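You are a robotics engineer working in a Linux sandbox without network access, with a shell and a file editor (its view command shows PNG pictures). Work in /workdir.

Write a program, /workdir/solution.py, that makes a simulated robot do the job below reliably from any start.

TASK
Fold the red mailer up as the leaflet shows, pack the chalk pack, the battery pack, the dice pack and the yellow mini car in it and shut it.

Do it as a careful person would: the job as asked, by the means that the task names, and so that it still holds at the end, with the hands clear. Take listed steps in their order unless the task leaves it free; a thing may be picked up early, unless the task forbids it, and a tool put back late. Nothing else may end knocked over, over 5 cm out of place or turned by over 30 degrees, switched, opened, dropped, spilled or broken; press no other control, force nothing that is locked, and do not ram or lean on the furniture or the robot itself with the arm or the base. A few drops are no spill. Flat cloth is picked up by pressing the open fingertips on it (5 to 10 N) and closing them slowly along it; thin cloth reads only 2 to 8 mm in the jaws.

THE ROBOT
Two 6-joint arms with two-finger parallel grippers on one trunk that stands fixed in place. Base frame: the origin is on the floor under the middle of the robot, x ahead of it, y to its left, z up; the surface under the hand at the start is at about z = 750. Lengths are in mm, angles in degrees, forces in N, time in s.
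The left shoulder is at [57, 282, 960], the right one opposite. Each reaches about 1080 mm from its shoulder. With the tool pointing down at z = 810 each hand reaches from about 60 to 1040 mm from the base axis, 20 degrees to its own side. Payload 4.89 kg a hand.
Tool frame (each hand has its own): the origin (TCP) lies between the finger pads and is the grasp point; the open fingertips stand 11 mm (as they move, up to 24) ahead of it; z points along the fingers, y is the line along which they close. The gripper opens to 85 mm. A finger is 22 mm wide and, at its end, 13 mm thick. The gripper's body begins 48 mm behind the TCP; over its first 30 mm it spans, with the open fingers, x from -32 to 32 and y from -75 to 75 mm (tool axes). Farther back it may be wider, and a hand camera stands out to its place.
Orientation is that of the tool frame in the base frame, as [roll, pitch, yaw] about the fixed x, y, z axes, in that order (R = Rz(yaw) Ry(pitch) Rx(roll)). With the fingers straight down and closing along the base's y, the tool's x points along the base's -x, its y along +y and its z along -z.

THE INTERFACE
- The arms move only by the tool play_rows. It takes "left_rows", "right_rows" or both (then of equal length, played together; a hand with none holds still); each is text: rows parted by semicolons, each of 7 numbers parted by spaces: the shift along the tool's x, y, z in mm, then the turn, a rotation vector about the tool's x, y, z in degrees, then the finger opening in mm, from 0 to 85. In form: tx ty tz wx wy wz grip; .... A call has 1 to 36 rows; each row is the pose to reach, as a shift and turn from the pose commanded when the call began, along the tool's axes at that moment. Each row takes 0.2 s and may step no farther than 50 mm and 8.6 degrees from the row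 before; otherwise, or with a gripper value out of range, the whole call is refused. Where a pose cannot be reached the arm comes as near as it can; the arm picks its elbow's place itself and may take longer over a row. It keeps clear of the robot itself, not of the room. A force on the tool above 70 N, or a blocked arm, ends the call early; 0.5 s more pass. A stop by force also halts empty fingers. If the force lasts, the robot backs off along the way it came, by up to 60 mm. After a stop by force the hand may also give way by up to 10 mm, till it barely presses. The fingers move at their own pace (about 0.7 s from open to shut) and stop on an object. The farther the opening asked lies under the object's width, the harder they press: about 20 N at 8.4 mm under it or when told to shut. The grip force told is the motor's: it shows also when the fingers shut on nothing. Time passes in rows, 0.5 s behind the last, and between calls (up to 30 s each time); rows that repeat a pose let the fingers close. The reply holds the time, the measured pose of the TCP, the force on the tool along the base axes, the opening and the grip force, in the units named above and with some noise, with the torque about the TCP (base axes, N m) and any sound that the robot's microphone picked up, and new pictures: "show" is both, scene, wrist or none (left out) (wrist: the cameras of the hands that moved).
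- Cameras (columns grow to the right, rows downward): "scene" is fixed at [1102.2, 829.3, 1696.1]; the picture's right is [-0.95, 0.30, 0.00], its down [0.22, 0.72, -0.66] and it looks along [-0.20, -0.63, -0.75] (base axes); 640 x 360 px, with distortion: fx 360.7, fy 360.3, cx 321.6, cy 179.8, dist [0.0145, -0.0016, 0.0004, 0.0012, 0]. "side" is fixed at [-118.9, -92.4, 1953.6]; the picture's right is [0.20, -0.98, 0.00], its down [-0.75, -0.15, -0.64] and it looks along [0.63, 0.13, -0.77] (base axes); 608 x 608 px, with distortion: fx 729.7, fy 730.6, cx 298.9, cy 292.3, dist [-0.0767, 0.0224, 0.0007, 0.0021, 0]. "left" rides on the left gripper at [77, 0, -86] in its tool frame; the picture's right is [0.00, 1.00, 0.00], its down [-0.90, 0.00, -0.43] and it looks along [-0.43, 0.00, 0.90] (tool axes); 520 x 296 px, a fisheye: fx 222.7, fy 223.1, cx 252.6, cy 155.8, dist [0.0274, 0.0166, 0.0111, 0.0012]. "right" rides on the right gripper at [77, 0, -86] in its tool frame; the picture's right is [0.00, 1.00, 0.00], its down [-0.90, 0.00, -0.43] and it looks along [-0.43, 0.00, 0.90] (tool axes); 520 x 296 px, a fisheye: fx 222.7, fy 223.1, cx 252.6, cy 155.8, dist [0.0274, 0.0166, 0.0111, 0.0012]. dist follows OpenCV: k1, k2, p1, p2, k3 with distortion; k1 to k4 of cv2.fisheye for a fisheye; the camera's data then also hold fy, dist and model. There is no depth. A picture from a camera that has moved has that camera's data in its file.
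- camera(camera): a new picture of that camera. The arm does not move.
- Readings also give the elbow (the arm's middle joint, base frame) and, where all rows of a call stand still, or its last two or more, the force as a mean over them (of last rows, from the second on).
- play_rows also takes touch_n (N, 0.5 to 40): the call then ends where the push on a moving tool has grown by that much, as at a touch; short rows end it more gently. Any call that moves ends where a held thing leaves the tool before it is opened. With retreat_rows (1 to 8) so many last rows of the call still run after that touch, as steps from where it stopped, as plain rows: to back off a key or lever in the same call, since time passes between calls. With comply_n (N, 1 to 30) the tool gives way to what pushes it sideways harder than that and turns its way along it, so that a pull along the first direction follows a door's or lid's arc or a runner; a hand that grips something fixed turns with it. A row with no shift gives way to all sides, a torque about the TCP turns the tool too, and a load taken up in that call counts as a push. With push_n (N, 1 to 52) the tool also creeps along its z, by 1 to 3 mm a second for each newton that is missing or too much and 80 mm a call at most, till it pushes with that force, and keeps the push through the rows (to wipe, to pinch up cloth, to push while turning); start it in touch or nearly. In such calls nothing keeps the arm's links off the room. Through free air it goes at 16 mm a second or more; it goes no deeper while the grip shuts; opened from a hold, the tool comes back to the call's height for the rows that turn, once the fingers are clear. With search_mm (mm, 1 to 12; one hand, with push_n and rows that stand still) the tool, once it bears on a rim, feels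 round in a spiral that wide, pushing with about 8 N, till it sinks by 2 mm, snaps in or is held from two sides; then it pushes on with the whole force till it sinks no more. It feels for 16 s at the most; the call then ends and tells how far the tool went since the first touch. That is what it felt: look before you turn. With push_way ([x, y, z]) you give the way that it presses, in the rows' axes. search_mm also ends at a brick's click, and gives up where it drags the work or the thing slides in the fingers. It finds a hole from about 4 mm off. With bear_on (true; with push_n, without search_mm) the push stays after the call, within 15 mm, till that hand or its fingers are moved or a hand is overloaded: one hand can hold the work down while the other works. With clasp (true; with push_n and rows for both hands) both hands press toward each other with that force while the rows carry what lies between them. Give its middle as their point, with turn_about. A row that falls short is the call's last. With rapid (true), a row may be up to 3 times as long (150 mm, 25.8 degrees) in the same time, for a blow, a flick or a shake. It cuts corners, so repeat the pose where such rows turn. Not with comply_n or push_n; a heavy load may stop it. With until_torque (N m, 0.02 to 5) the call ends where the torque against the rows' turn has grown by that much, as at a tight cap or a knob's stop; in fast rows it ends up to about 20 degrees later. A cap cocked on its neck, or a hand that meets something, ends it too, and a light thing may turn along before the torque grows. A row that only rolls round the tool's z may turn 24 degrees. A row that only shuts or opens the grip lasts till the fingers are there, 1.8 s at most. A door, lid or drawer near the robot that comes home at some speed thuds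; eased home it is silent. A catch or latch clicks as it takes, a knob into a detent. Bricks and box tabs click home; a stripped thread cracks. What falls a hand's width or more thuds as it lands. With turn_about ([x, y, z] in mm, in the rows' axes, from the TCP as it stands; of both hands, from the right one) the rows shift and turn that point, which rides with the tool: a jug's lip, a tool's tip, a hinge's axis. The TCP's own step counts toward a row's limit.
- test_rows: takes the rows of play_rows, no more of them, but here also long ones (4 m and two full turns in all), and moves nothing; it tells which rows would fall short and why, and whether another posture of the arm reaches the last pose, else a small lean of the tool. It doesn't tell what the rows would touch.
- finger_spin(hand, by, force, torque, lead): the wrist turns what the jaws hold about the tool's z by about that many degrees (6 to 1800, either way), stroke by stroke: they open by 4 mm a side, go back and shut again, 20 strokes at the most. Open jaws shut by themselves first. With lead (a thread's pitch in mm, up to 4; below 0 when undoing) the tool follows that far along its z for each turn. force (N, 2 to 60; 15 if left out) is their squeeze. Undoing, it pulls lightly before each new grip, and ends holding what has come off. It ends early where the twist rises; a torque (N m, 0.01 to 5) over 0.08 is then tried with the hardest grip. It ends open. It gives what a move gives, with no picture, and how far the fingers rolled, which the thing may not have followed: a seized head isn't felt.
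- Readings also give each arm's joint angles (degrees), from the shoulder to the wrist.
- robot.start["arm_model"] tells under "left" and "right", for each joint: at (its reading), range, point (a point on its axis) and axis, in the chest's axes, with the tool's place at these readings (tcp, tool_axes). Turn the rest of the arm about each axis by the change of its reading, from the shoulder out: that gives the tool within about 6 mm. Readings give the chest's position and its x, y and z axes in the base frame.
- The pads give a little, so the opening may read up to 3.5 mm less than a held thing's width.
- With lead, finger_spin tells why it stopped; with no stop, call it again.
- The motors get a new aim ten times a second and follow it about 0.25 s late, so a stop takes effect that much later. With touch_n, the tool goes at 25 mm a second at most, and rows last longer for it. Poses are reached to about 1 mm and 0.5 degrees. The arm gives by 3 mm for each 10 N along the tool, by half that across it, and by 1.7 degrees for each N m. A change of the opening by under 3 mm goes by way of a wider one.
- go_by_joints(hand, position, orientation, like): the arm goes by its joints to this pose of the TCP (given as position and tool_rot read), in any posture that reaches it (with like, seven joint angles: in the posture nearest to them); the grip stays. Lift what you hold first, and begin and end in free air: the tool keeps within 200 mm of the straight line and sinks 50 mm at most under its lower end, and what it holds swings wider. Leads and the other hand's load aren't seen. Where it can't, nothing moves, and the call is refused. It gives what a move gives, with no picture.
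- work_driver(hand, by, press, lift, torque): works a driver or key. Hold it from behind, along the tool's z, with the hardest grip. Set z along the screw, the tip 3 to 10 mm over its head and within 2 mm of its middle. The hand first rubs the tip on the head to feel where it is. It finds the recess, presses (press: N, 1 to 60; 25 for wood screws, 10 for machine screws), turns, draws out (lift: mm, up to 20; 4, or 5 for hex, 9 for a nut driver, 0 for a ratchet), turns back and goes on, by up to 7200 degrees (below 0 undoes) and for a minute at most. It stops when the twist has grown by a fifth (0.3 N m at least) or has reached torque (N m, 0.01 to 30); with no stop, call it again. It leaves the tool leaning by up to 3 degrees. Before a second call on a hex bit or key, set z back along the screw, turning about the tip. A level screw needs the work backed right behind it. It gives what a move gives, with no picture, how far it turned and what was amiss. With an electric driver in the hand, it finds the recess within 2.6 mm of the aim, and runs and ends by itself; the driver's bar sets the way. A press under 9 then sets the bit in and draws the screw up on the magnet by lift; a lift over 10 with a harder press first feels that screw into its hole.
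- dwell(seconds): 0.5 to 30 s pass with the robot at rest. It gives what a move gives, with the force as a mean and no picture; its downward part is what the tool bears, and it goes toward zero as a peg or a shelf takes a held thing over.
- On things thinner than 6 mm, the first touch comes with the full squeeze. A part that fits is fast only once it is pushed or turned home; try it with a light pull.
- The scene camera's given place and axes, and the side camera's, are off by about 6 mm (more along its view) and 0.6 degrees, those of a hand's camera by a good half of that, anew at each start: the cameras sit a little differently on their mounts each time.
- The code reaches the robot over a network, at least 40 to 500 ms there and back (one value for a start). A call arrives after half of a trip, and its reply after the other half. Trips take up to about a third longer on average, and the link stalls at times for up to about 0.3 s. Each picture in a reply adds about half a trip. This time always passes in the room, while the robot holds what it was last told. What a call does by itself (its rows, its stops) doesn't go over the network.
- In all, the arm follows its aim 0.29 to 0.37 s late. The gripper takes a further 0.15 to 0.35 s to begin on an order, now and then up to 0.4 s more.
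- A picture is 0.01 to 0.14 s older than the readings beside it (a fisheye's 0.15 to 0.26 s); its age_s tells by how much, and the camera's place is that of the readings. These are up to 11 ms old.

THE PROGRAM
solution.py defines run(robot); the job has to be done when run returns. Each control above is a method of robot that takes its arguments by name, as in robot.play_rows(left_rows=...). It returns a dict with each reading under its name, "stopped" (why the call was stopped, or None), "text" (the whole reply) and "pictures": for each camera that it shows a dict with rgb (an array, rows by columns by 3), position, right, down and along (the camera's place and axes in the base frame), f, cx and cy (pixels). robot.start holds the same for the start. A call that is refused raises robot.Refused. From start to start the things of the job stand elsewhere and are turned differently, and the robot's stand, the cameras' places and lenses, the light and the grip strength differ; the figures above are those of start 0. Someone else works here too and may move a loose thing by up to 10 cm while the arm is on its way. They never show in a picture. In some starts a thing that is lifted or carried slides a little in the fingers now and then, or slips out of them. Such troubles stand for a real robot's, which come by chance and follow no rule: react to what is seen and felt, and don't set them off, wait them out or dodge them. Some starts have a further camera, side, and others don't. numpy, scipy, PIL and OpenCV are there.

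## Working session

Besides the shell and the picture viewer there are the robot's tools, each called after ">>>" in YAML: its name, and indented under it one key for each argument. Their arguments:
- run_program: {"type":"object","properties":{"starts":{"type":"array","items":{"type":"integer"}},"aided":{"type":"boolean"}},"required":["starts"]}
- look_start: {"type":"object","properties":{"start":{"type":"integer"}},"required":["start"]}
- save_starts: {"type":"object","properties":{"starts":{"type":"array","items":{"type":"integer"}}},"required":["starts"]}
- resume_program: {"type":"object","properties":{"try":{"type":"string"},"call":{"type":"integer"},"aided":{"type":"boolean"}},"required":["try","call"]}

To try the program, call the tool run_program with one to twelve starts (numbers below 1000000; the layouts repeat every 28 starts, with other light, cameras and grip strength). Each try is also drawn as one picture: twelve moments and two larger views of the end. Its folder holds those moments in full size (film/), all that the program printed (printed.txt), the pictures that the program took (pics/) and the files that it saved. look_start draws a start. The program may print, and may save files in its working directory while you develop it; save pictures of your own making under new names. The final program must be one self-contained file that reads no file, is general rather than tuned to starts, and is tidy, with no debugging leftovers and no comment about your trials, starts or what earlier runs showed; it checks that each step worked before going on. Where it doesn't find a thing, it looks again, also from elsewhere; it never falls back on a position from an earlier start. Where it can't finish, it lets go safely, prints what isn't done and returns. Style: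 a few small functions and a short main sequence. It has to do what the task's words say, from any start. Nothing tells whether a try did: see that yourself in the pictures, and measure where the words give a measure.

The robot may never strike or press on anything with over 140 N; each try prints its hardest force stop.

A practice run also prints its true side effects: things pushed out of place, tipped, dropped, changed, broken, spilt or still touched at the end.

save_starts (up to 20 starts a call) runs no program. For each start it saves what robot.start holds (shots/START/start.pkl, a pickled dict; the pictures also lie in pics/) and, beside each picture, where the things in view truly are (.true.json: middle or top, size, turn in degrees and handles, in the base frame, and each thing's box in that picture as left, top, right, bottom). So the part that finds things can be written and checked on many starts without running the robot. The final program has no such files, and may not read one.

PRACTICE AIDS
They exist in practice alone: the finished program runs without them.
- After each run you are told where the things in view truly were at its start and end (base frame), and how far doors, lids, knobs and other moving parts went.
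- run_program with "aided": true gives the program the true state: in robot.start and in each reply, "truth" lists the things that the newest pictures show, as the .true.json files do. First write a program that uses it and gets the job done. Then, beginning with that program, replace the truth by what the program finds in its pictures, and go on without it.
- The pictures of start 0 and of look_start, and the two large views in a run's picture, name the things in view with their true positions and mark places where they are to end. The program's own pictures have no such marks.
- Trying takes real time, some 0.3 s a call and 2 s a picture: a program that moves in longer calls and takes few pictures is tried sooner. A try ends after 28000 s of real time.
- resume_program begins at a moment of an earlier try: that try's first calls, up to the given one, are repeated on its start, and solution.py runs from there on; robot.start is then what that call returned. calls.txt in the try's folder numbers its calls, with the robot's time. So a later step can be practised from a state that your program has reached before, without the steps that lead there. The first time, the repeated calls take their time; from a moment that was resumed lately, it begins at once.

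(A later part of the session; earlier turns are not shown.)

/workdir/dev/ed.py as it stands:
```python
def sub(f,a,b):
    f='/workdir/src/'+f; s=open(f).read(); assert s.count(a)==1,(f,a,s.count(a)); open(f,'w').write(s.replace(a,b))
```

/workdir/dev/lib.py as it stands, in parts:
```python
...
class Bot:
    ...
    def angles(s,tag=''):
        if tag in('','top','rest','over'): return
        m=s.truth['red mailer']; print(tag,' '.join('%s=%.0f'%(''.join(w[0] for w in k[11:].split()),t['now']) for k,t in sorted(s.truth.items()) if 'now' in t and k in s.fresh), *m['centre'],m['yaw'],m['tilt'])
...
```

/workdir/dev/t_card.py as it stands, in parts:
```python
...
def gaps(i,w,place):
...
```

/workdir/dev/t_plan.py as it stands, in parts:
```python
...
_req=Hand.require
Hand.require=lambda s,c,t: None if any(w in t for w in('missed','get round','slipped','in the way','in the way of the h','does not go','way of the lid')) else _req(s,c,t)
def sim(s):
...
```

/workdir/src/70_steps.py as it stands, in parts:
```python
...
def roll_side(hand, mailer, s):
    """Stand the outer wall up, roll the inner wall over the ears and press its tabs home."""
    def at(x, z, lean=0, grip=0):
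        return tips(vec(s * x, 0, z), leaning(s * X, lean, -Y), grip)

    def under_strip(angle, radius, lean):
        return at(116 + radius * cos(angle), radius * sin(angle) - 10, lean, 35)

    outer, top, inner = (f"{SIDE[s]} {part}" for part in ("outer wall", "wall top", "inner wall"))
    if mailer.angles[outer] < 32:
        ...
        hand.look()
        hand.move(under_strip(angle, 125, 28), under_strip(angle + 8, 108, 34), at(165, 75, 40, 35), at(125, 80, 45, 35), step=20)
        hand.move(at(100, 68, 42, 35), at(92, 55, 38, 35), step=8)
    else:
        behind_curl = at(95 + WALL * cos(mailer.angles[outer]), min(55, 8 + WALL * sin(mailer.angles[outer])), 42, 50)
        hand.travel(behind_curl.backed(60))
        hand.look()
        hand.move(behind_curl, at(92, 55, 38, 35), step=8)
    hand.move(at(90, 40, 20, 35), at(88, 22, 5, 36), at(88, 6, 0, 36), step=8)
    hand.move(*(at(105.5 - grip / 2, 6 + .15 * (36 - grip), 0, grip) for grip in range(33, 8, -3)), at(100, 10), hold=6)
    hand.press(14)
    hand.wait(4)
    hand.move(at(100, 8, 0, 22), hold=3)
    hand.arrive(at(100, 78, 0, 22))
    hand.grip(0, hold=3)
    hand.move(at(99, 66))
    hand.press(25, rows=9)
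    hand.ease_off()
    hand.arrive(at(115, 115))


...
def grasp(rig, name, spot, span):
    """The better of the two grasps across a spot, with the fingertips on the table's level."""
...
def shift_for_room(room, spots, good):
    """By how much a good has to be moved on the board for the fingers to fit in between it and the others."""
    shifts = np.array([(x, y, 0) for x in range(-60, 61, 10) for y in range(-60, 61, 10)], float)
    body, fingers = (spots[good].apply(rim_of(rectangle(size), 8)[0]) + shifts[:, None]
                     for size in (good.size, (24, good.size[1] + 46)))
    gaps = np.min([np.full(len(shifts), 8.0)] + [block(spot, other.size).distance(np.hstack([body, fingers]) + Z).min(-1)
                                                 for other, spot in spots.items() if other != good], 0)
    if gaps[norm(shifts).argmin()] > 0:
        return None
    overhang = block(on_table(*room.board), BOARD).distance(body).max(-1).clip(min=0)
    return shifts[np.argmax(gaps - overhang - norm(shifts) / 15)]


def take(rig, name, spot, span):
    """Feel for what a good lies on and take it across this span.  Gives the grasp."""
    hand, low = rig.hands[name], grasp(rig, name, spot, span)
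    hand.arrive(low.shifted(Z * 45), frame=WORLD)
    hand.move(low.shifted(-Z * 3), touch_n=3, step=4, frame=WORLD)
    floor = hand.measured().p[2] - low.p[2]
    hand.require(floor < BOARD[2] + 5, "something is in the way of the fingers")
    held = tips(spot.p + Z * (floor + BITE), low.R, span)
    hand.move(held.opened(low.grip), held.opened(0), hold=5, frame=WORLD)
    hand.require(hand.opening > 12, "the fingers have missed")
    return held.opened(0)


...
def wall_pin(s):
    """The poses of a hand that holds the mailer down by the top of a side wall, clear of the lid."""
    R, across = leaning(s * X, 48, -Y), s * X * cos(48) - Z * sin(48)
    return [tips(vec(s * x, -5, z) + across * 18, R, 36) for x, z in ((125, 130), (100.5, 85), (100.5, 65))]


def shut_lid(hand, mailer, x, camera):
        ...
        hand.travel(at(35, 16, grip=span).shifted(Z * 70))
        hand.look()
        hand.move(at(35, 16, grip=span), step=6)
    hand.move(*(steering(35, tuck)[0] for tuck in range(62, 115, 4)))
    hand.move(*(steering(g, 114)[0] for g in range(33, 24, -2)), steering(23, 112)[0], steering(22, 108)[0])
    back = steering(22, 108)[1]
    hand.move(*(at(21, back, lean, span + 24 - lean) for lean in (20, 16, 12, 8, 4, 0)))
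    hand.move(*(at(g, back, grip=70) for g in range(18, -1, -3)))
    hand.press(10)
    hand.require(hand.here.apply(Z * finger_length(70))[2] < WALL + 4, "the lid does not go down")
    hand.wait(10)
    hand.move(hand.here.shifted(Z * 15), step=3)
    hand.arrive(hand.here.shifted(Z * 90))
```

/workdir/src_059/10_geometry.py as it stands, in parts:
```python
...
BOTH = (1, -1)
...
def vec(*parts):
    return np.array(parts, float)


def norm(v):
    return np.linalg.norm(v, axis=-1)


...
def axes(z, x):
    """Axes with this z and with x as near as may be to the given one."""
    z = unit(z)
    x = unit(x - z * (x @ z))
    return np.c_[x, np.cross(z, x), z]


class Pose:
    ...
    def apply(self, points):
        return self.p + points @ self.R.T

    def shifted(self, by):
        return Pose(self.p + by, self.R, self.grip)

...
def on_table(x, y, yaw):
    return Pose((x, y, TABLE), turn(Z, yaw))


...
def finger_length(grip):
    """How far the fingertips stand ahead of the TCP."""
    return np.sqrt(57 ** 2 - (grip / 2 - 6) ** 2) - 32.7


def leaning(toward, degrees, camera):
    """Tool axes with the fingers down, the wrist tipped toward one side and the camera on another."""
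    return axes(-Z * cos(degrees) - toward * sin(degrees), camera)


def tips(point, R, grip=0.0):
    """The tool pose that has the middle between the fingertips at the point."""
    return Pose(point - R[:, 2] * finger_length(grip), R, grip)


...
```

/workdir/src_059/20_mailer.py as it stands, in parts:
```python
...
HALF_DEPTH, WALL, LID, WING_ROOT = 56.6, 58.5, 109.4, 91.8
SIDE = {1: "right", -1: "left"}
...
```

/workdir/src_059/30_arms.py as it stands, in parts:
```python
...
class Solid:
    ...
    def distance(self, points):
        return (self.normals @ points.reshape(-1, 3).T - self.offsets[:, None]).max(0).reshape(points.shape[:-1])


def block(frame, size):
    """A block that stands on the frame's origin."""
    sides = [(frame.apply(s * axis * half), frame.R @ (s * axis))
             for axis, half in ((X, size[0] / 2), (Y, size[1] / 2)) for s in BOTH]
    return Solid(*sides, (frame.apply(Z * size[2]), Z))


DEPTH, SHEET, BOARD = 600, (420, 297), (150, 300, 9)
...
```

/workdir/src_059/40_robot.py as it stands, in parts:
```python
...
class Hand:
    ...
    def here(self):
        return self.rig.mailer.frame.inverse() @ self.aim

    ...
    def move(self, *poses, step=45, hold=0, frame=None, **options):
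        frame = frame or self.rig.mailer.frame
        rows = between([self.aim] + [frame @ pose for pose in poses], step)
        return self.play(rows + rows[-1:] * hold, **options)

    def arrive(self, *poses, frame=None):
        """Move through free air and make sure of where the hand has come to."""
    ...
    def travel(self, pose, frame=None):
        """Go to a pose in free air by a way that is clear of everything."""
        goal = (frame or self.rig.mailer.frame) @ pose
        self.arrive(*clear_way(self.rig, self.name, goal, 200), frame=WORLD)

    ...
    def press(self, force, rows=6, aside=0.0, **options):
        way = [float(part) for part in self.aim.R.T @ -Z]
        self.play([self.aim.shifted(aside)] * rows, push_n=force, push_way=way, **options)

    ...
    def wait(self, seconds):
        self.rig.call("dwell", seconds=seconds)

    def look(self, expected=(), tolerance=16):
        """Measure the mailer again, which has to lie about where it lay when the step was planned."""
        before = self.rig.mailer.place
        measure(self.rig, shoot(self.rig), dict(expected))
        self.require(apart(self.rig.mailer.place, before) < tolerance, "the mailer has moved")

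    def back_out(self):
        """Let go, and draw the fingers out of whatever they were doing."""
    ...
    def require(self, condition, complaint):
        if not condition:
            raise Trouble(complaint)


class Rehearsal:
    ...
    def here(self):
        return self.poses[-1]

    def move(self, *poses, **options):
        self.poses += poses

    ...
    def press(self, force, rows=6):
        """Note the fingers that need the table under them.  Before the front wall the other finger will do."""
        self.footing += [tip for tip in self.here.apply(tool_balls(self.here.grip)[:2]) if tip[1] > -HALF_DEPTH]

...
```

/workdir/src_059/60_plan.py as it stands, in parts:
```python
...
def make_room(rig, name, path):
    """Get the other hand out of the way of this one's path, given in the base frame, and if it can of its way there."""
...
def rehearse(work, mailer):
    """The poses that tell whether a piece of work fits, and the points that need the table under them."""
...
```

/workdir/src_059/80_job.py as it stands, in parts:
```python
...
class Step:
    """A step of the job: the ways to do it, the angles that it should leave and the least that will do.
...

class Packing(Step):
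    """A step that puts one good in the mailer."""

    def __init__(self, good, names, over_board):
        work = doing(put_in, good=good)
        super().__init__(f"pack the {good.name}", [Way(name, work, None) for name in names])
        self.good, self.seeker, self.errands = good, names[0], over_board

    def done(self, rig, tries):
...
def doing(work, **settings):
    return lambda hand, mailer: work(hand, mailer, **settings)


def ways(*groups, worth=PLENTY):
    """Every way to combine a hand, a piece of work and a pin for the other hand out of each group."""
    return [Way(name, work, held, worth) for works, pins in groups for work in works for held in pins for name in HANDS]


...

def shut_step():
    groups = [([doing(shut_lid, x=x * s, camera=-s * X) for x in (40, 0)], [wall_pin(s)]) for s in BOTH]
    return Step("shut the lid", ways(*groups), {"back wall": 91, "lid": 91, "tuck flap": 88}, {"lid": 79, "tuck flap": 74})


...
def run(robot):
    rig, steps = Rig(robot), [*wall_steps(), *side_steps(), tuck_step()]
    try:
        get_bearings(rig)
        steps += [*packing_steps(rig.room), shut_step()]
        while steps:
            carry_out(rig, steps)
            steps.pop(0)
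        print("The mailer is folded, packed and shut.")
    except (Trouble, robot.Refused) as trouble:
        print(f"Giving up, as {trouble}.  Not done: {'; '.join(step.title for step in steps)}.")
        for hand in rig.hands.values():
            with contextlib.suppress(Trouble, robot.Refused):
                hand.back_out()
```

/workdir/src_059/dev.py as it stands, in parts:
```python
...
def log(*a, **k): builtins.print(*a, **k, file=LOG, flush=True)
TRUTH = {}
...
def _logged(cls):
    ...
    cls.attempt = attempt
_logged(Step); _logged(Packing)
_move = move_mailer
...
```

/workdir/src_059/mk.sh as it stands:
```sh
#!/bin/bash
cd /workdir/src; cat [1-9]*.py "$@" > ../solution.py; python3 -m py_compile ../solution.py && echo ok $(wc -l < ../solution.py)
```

View /workdir/pics/s.png

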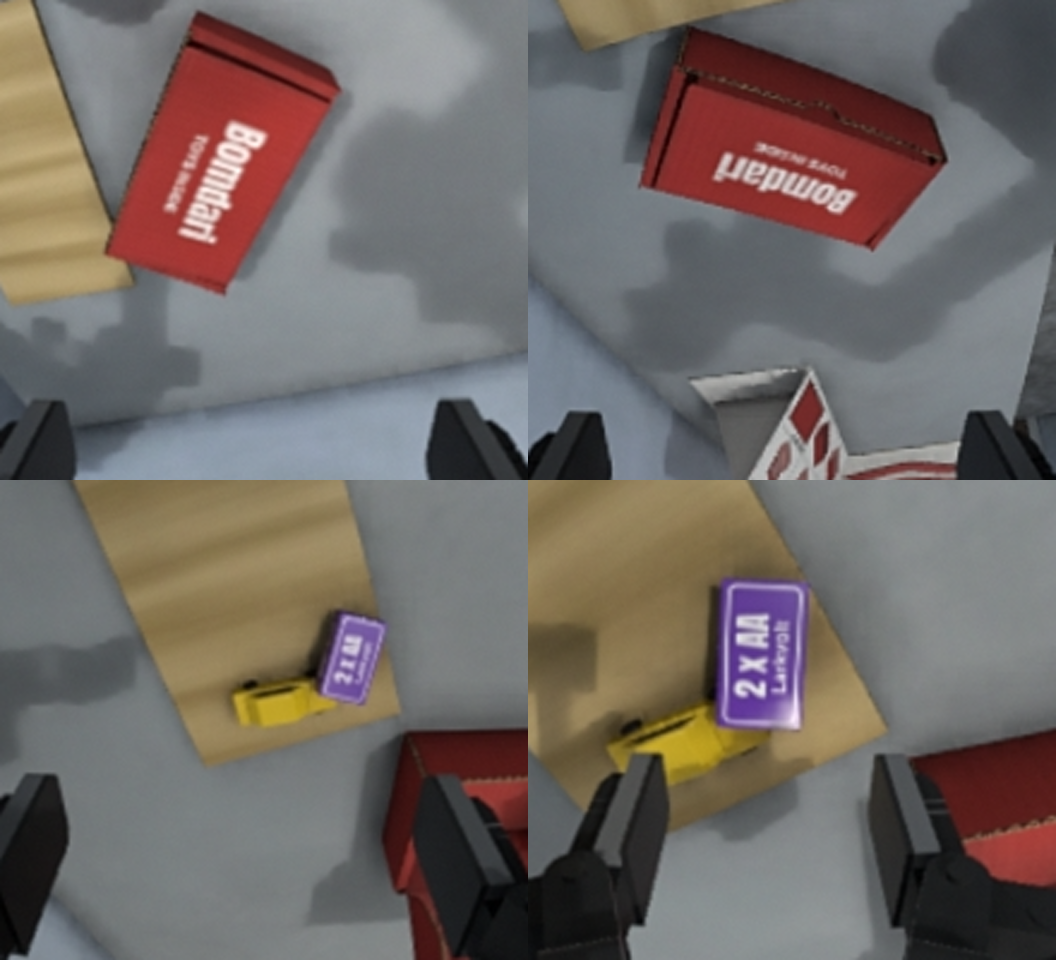

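```bash
cd /workdir/dev; cat > /tmp/e.py <<'E'
from ed import sub
sub('70_steps.py','''    hand.move(at(90, 40, 20, 35), at(88, 22, 5, 36), at(88, 6, 0, 36), step=8)
    hand.move(*(at(105.5 - grip / 2, 6 + .15 * (36 - grip), 0, grip) for grip in range(33, 8, -3)), at(100, 10), hold=6)
    hand.press(14)
    hand.wait(4)
''','''    hand.move(at(90, 40, 20, 35), at(88, 22, 5, 36), at(88, 11, 0, 36), step=8)
    hand.move(*(at(105.5 - grip / 2, 11 + .15 * (36 - grip), 0, grip) for grip in range(33, 8, -3)), at(100, 15), hold=6)
    hand.press(32, rows=10)
    hand.wait(2)
''')
sub('70_steps.py','''    """Stand the outer wall up, roll the inner wall over the ears and press its tabs home."""''','''    """Stand the outer wall up and roll the inner wall over the ears; stroke and then press its tabs home."""''')
sub('70_steps.py','''    hand.press(10)
    hand.require(hand.here.apply(Z * finger_length(70))[2] < WALL + 4, "the lid does not go down")
    hand.wait(10)
    hand.move(hand.here.shifted(Z * 15), step=3)
    hand.arrive(hand.here.shifted(Z * 90))
''','''    hand.press(10)
    hand.wait(3)
    hand.move(hand.here.shifted(Z * 15), step=3)
    hand.arrive(hand.here.shifted(Z * 90))


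def press_lid(hand, mailer, camera):
    """Press on the lid and feel whether it goes all the way down."""
    def at(z):
        return tips(vec(0, -35, z), axes(-Z, camera))

    hand.travel(at(150))
    hand.look()
    hand.arrive(at(95))
    hand.move(at(WALL), touch_n=4, step=5)
    hand.press(12)
    hand.require(hand.here.p[2] < at(WALL + 3).p[2], "the lid does not go down")
    hand.wait(10)
    hand.move(at(75), step=3)
    hand.arrive(at(150))
''')
sub('70_steps.py','((125, 130), (100.5, 85), (100.5, 65))','((125, 130), (101.2, 85), (101.2, 65))')
sub('70_steps.py','''    gaps = np.min([np.full(len(shifts), 8.0)] + [block(spot, other.size).distance(np.hstack([body, fingers]) + Z).min(-1)
                                                 for other, spot in spots.items() if other != good], 0)
    if gaps[norm(shifts).argmin()] > 0:
        return None
    overhang = block(on_table(*room.board), BOARD).distance(body).max(-1).clip(min=0)
    return shifts[np.argmax(gaps - overhang - norm(shifts) / 15)]
''','''    if gaps(fingers)[norm(shifts).argmin()] > 0:
        return None
    overhang = block(on_table(*room.board), BOARD).distance(body).max(-1).clip(min=0)
    return shifts[np.argmax(np.minimum(gaps(body), gaps(fingers)) - overhang - norm(shifts) / 15)]
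''')
sub('70_steps.py','''    shifts = np.array([(x, y, 0) for x in range(-60, 61, 10) for y in range(-60, 61, 10)], float)
''','''    def gaps(points):
        others = [block(spot, other.size).distance(points + Z).min(-1) for other, spot in spots.items() if other != good]
        return np.min([np.full(len(points), 8.0), *others], 0)

    shifts = np.array([(x, y, 0) for x in range(-60, 61, 10) for y in range(-60, 61, 10)], float)
''')
sub('70_steps.py','''    """Feel for what a good lies on and take it across this span.  Gives the grasp."""''','''    """Feel for what a good lies on, be it the table, the board or another good, and take it across this span."""''')
sub('70_steps.py','floor < BOARD[2] + 5,','floor < BOARD[2] + 24,')
sub('80_job.py','''class Packing(Step):''','''class Pressing(Step):
    """A step for one hand, which can tell by touch whether it is done."""

    felt = False

    def done(self, rig, tries):
        return self.felt

    def attempt(self, rig, way):
        hand = rig.hands[way.hand]
        make_room(rig, hand.name, [rig.mailer.frame @ pose for pose in rehearse(way.work, rig.mailer)[0]])
        try:
            way.work(hand, rig.mailer)
        except Trouble:
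            hand.back_out()
            raise
        self.felt = True


class Packing(Step):''')
sub('80_job.py','''def shut_step():
    groups = [([doing(shut_lid, x=x * s, camera=-s * X) for x in (40, 0)], [wall_pin(s)]) for s in BOTH]
    return Step("shut the lid", ways(*groups), {"back wall": 91, "lid": 91, "tuck flap": 88}, {"lid": 79, "tuck flap": 74})
''','''def lid_steps():
    shutting = [([doing(shut_lid, x=x * s, camera=-s * X) for x in (40, 0)], [wall_pin(s)]) for s in BOTH]
    pressing = [doing(press_lid, camera=camera) for camera in (X, -X, Y, -Y)]
    shut = {"back wall": 91, "lid": 91, "tuck flap": 88}
    return [Step("shut the lid", ways(*shutting), shut, {"lid": 74, "tuck flap": 74}),
            Pressing("press the lid home", ways((pressing, [None])), shut)]
''')
sub('80_job.py','shut_step()]','*lid_steps()]')
sub('dev.py','_logged(Step); _logged(Packing)','_logged(Step); _logged(Packing); _logged(Pressing)')
E
PYTHONPATH=. python /tmp/e.py; sed -i 's/shut_step()\]/*lid_steps()]/' t_plan.py; sed -i "s/'way of the lid')/'way of the lid','not go down')/" t_plan.py
cat > /tmp/exp.py <<'E'

import inspect
_roll_new = roll_side
COUNT = [0]
def roll_side(hand, mailer, s):
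    if isinstance(hand, Rehearsal): return _roll_new(hand, mailer, s)
    COUNT[0] += 1
    if mailer.angles[f"{SIDE[s]} outer wall"] < 32:
        def at(y, z): return tips(vec(s * 65, y, z), leaning(s * X, 25, -Y))
        hand.travel(at(10, 120)); hand.arrive(at(10, 45)); hand.move(at(45 + 11, 45), step=4); hand.wait(1); hand.move(at(10, 45), at(10, 120), step=8); hand.look(); log('  SABOTAGE', TRUTH['red mailer back wall']['now'])
    if COUNT[0] == 1:
        real = hand.press
        hand.press = lambda f, rows=6, *a, **k: real(6 if f == 32 else f, rows, *a, **k)
        try: _roll_new(hand, mailer, s)
        finally: del hand.press
    else: _roll_new(hand, mailer, s)
E
cd ../src; ./mk.sh dev.py /tmp/exp.py; cd ../dev; OMP_NUM_THREADS=1 timeout 200 python t_way.py 20
```

```text
ok 2097
20 [ 729.  109. -137.] edge 91 0l40 1r40 2l29 3r40 {r4} ->[ 709.   69. -117.] 4l40 5l33 6r25 7r32 {r6} ->[609. -71. -87.] 8l32 9r18 10r30 11r30 12r30 13r30 14r40 15l40 cpu 63 sim 857 mem 162
```

>>> run_program:
  starts: [48,52]
  aided: true

```text
start 48: the program ran to its end; ended at 1300 s after 785 calls; force stops 0; side effects: none; picture: runs/060_start48/film.png
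truly, at the start (base frame, mm): red mailer middle [729.0, 109.0, 751.0], turned -137.0 degrees; chalk pack middle [465.0, -259.0, 767.0], turned -102.0 degrees; red mailer inside top [732.0, 106.0, 753.0], turned -137.0 degrees; battery pack middle [535.0, -269.0, 767.0], turned -95.0 degrees; dice pack middle [604.0, -279.0, 768.0], turned -89.0 degrees; yellow mini car middle [396.0, -248.0, 769.0], turned -105.0 degrees; red mailer right front ear middle [580.0, 86.0, 751.0], turned to -0.0 degrees (shut 90.0, open 0.0); red mailer front wall middle [671.0, 172.0, 751.0], turned to -0.0 degrees (shut 90.0, open 0.0); red mailer right outer wall middle [632.0, 18.0, 751.0], turned to -0.0 degrees (shut 90.0, open 0.0); red mailer right wall top middle [608.0, -4.0, 751.0], turned to 0.0 degrees (shut 90.0, open 0.0); red mailer right inner wall middle [584.0, -26.0, 751.0], turned to 0.0 degrees (shut 90.0, open 0.0); goods board middle [500.0, -264.0, 754.0], turned -99.0 degrees; red mailer right back ear middle [695.0, -38.0, 751.0], turned to 0.0 degrees (shut 90.0, open 0.0); red mailer left front ear middle [764.0, 256.0, 751.0], turned to -0.0 degrees (shut 90.0, open 0.0); red mailer back wall middle [788.0, 45.0, 751.0], turned to -0.0 degrees (shut 90.0, open 0.0); red mailer left outer wall middle [827.0, 199.0, 751.0], turned to -0.0 degrees (shut 90.0, open 0.0)
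truly, at the end (base frame, mm): red mailer middle [625.0, -55.0, 751.0], turned -98.0 degrees; chalk pack middle [638.0, 2.0, 761.0], turned 172.0 degrees; red mailer inside top [629.0, -56.0, 753.0], turned -98.0 degrees; battery pack middle [633.0, -30.0, 761.0], turned 172.0 degrees; dice pack middle [628.0, -55.0, 762.0], turned 172.0 degrees; red mailer right wall top middle [612.0, -155.0, 811.0], turned to 90.4 degrees (shut 90.0, open 0.0); red mailer left wall top middle [639.0, 44.0, 810.0], turned to 93.2 degrees (shut 90.0, open 0.0); red mailer right front ear middle [580.0, -150.0, 780.0], turned to 89.5 degrees (shut 90.0, open 0.0); red mailer left front ear middle [607.0, 48.0, 780.0], turned to 89.5 degrees (shut 90.0, open 0.0); red mailer right lid wing middle [613.0, -144.0, 787.0], turned to 96.5 degrees (shut 90.0, open 0.0); red mailer right outer wall middle [611.0, -158.0, 781.0], turned to 89.5 degrees (shut 90.0, open 0.0); red mailer right inner wall middle [612.0, -151.0, 781.0], turned to 88.9 degrees (shut 90.0, open 0.0); red mailer left lid wing middle [638.0, 33.0, 787.0], turned to 96.5 degrees (shut 90.0, open 0.0); red mailer lid middle [626.0, -55.0, 808.0], turned to 91.2 degrees (shut 90.0, open 0.0); red mailer left outer wall middle [639.0, 47.0, 781.0], turned to 89.5 degrees (shut 90.0, open 0.0); red mailer left inner wall middle [638.0, 40.0, 781.0], turned to 86.1 degrees (shut 90.0, open 0.0)
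truly, parts that move: red mailer right front ear turns from 90 (shut) to 0 (open) degrees: -0 at the start, -70.2 to 156.5 on the way, 89.5 at the end; red mailer front wall turns from 90 (shut) to 0 (open) degrees: -0 at the start, -0 to 158.4 on the way, 89.1 at the end; red mailer right outer wall turns from 90 (shut) to 0 (open) degrees: -0 at the start, -0.1 to 90.5 on the way, 89.5 at the end; red mailer right wall top turns from 90 (shut) to 0 (open) degrees: 0 at the start, -0.3 to 94.2 on the way, 90.4 at the end; red mailer right inner wall turns from 90 (shut) to 0 (open) degrees: 0 at the start, -0.3 to 108.9 on the way, 88.9 at the end; red mailer right back ear turns from 90 (shut) to 0 (open) degrees: 0 at the start, -68.9 to 147.8 on the way, 89.4 at the end; red mailer left front ear turns from 90 (shut) to 0 (open) degrees: -0 at the start, -70.2 to 151.4 on the way, 89.5 at the end; red mailer back wall turns from 90 (shut) to 0 (open) degrees: -0 at the start, -0 to 158 on the way, 91.2 at the end
The mailer is folded, packed and shut.

start 52: the program ran to its end; ended at 1521 s after 773 calls; force stops 0; side effects: none; picture: runs/060_start52/film.png
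truly, at the start (base frame, mm): red mailer middle [736.0, 209.0, 751.0], turned -154.0 degrees; chalk pack middle [556.0, -171.0, 767.0], turned 109.0 degrees; red mailer inside top [738.0, 206.0, 753.0], turned -154.0 degrees; battery pack middle [491.0, -197.0, 767.0], turned 115.0 degrees; dice pack middle [426.0, -224.0, 768.0], turned 122.0 degrees; yellow mini car middle [620.0, -144.0, 769.0], turned 106.0 degrees; red mailer right outer wall middle [616.0, 152.0, 751.0], turned to -0.0 degrees (shut 90.0, open 0.0); red mailer right wall top middle [586.0, 138.0, 751.0], turned to 0.0 degrees (shut 90.0, open 0.0); red mailer right front ear middle [587.0, 232.0, 751.0], turned to -0.0 degrees (shut 90.0, open 0.0); red mailer right inner wall middle [557.0, 124.0, 751.0], turned to 0.0 degrees (shut 90.0, open 0.0); goods board middle [523.0, -184.0, 754.0], turned 112.0 degrees; red mailer right back ear middle [660.0, 79.0, 751.0], turned to 0.0 degrees (shut 90.0, open 0.0); red mailer front wall middle [699.0, 287.0, 751.0], turned to 0.0 degrees (shut 90.0, open 0.0); red mailer back wall middle [773.0, 132.0, 751.0], turned to -0.0 degrees (shut 90.0, open 0.0); red mailer right lid wing middle [707.0, 6.0, 751.0], turned to 0.0 degrees (shut 90.0, open 0.0); red mailer lid middle [810.0, 56.0, 751.0], turned to -0.0 degrees (shut 90.0, open 0.0)
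truly, at the end (base frame, mm): red mailer middle [665.0, 101.0, 751.0], turned -67.0 degrees; chalk pack middle [643.0, 156.0, 761.0], turned -157.0 degrees; red mailer inside top [669.0, 103.0, 753.0], turned -67.0 degrees; battery pack middle [659.0, 128.0, 761.0], turned -157.0 degrees; dice pack middle [667.0, 103.0, 762.0], turned -157.0 degrees; yellow mini car middle [684.0, 66.0, 763.0], turned -157.0 degrees; red mailer left wall top middle [627.0, 194.0, 810.0], turned to 90.6 degrees (shut 90.0, open 0.0); red mailer right wall top middle [704.0, 9.0, 810.0], turned to 91.2 degrees (shut 90.0, open 0.0); red mailer left front ear middle [597.0, 181.0, 780.0], turned to 89.5 degrees (shut 90.0, open 0.0); red mailer left lid wing middle [631.0, 184.0, 787.0], turned to 96.5 degrees (shut 90.0, open 0.0); red mailer left outer wall middle [625.0, 197.0, 781.0], turned to 89.5 degrees (shut 90.0, open 0.0); red mailer left inner wall middle [628.0, 190.0, 781.0], turned to 88.7 degrees (shut 90.0, open 0.0); red mailer lid middle [665.0, 101.0, 808.0], turned to 91.1 degrees (shut 90.0, open 0.0); red mailer right front ear middle [674.0, -3.0, 780.0], turned to 89.5 degrees (shut 90.0, open 0.0); red mailer front wall middle [613.0, 79.0, 781.0], turned to 89.0 degrees (shut 90.0, open 0.0); red mailer left back ear middle [655.0, 206.0, 779.0], turned to 89.5 degrees (shut 90.0, open 0.0)
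truly, parts that move: red mailer right outer wall turns from 90 (shut) to 0 (open) degrees: -0 at the start, -0.1 to 90.4 on the way, 89.5 at the end; red mailer right wall top turns from 90 (shut) to 0 (open) degrees: 0 at the start, 0 to 98.5 on the way, 91.2 at the end; red mailer right front ear turns from 90 (shut) to 0 (open) degrees: -0 at the start, -66.2 to 151.4 on the way, 89.5 at the end; red mailer right inner wall turns from 90 (shut) to 0 (open) degrees: 0 at the start, 0 to 109.1 on the way, 88.1 at the end; red mailer right back ear turns from 90 (shut) to 0 (open) degrees: 0 at the start, -62.8 to 144.9 on the way, 89.5 at the end; red mailer front wall turns from 90 (shut) to 0 (open) degrees: 0 at the start, 0 to 157.2 on the way, 89 at the end; red mailer back wall turns from 90 (shut) to 0 (open) degrees: -0 at the start, -0 to 156.1 on the way, 91.3 at the end; red mailer right lid wing turns from 90 (shut) to 0 (open) degrees: 0 at the start, -3.7 to 162.7 on the way, 97.2 at the end
The mailer is folded, packed and shut.
```

```bash
cd /workdir; cp -r src src_060; ls runs | tail -12; grep SABOTAGE runs/060_start*/log.txt; grep press_lid runs/060*/trace.txt | cut -c1-260; cat /tmp/r.py
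```

```text
058_start14
058_start39
058_start40
058_start58
059_start16
059_start20
059_start24
059_start26
059_start67
059_start68
060_start48
060_start52
runs/060_start48/log.txt:  SABOTAGE 86.4
runs/060_start48/log.txt:  SABOTAGE 84.5
runs/060_start52/log.txt:  SABOTAGE 84.5
runs/060_start52/log.txt:  SABOTAGE 89.8
runs/060_start48/trace.txt:679 1268 press_lid:1691 *L [ -0.6 -34. 150.4] F[ 0.1 -0.7 -0.1] g0.0 R [135.3 -85.3 325.3] F[0.6 0.2 0. ] g84.5 
runs/060_start48/trace.txt:684 1272 press_lid:1693 *L [ 0.4 -36.7 93.7] F[ 0.1 -0.3 0.8] g0.0 R [136.2 -84.3 325.3] F[0.6 0.2 0.2] g84.5 
runs/060_start48/trace.txt:685 1274 press_lid:1694 *L [ -0.3 -33. 58.7] F[-0.3 -0.1 -0.1] g0.0 R [136.2 -84.2 325.3] F[-0.6 -0.4 -0.8] g84.5 
runs/060_start48/trace.txt:686 1276 press_lid:1695 *L [ 0.5 -32.7 57.8] F[-1.9 -2.4 10.7] g0.0 R [136.2 -84.4 325.5] F[ 0.2 -0.4 0.7] g84.5 
runs/060_start48/trace.txt:687 1287 press_lid:1697 L [ 0.6 -32.6 57.8] F[-2.2 -3.1 11.1] g0.0 R [136.2 -84.4 325.4] F[0.1 0.5 0.6] g84.5 
runs/060_start48/trace.txt:688 1289 press_lid:1698 *L [ 0.3 -36.2 71.9] F[-0.9 -0.2 -0.8] g0.0 R [136.2 -84.2 325.3] F[-0.2 -0.5 0.1] g84.5 
runs/060_start48/trace.txt:689 1290 press_lid:1699 *L [ -0.6 -37.1 146.4] F[-0.4 -0.8 -0.9] g0.0 R [136.3 -84. 325.2] F[-0.2 -0.5 -0.6] g84.5 
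runs/060_start48/trace.txt:690 1291 press_lid:1699 *L [ 0.1 -35.3 150.8] F[0.5 0.1 0.1] g0.0 R [136.2 -84.2 325.3] F[-1.2 0.5 0.2] g84.5 
runs/060_start52/trace.txt:662 1481 press_lid:1691 *L [ -7.5 -34.4 153.9] F[-0.2 0.6 -0.1] g4.7 R [ 81.7 -127.9 325.3] F[ 0.9 -0.1 -0.3] g85.3 
runs/060_start52/trace.txt:663 1483 press_lid:1691 *L [ 0.5 -34.8 147. ] F[-0. 0.2 0.4] g0.0 R [ 81.6 -127.8 325.3] F[ 0. -0.2 -0.7] g85.3 
runs/060_start52/trace.txt:668 1488 press_lid:1693 *L [ 0.6 -35.8 94.8] F[-0.7 0.2 -0.2] g0.0 R [ 82. -127.6 325.4] F[ 0.6 -0.2 -0.2] g85.3 
runs/060_start52/trace.txt:669 1491 press_lid:1694 *L [ -1.2 -35. 59.9] F[ 0.1 -1. 0.3] g0.0 R [ 82. -127.5 325.3] F[ 0.8 -0.1 -0.2] g85.3 
runs/060_start52/trace.txt:670 1493 press_lid:1695 *L [ -1.2 -35. 57.7] F[-2.4 -2.1 12.2] g0.0 R [ 81.9 -127.8 325.5] F[-0.2 0.7 -0.3] g85.3 
runs/060_start52/trace.txt:671 1504 press_lid:1697 L [ -1.1 -34.8 57.7] F[-1.6 -1.9 12.3] g0.0 R [ 81.9 -127.7 325.5] F[-0.2 -0.2 -0.3] g85.3 
runs/060_start52/trace.txt:672 1506 press_lid:1698 *L [ -0.5 -35.7 73.3] F[-0.2 1. 0.8] g0.0 R [ 82. -127.5 325.3] F[-0.6 -0.3 -0.3] g85.3 
runs/060_start52/trace.txt:673 1508 press_lid:1699 *L [ -0.9 -34.3 148.8] F[ 0.4 0.4 -0.4] g0.0 R [ 82.1 -127.4 325.3] F[-0.5 -0.4 0. ] g85.3 
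import glob,re
for f in sorted(glob.glob('runs/05[1-9]*/trace.txt')):
    L=[l for l in open(f) if ' roll_side:' in l]
    for i,l in enumerate(L):
        m=re.search(r'\*([LR]) \[([^]]*)\] F\[([^]]*)\] g([\d.]+)',l)
        if not m: continue
        p=[float(x) for x in m.group(2).split()]
        if 35.2>float(m.group(4))>5 and float(m.group(4))<15 and abs(p[2])<20 and i>1 and 'g3' in L[i-1].split('*')[-1][:60]:
            out=[]
            for k in (-1,0,1,3,7):
                if i+k>=len(L): continue
                m=re.search(r'\*([LR]) \[([^]]*)\] F\[([^]]*)\] g([\d.]+)',L[i+k])
                if m:
                    p=m.group(2).split(); F=m.group(3).split(); out.append('(%s %s F%s %s g%s)'%(p[0],p[2],F[0],F[2],m.group(4)))
            cl=[k for k in range(-1,10) if i+k<len(L) and 'click' in L[i+k]]
            print(f[5:-10],l.split()[0],*out,cl)
```

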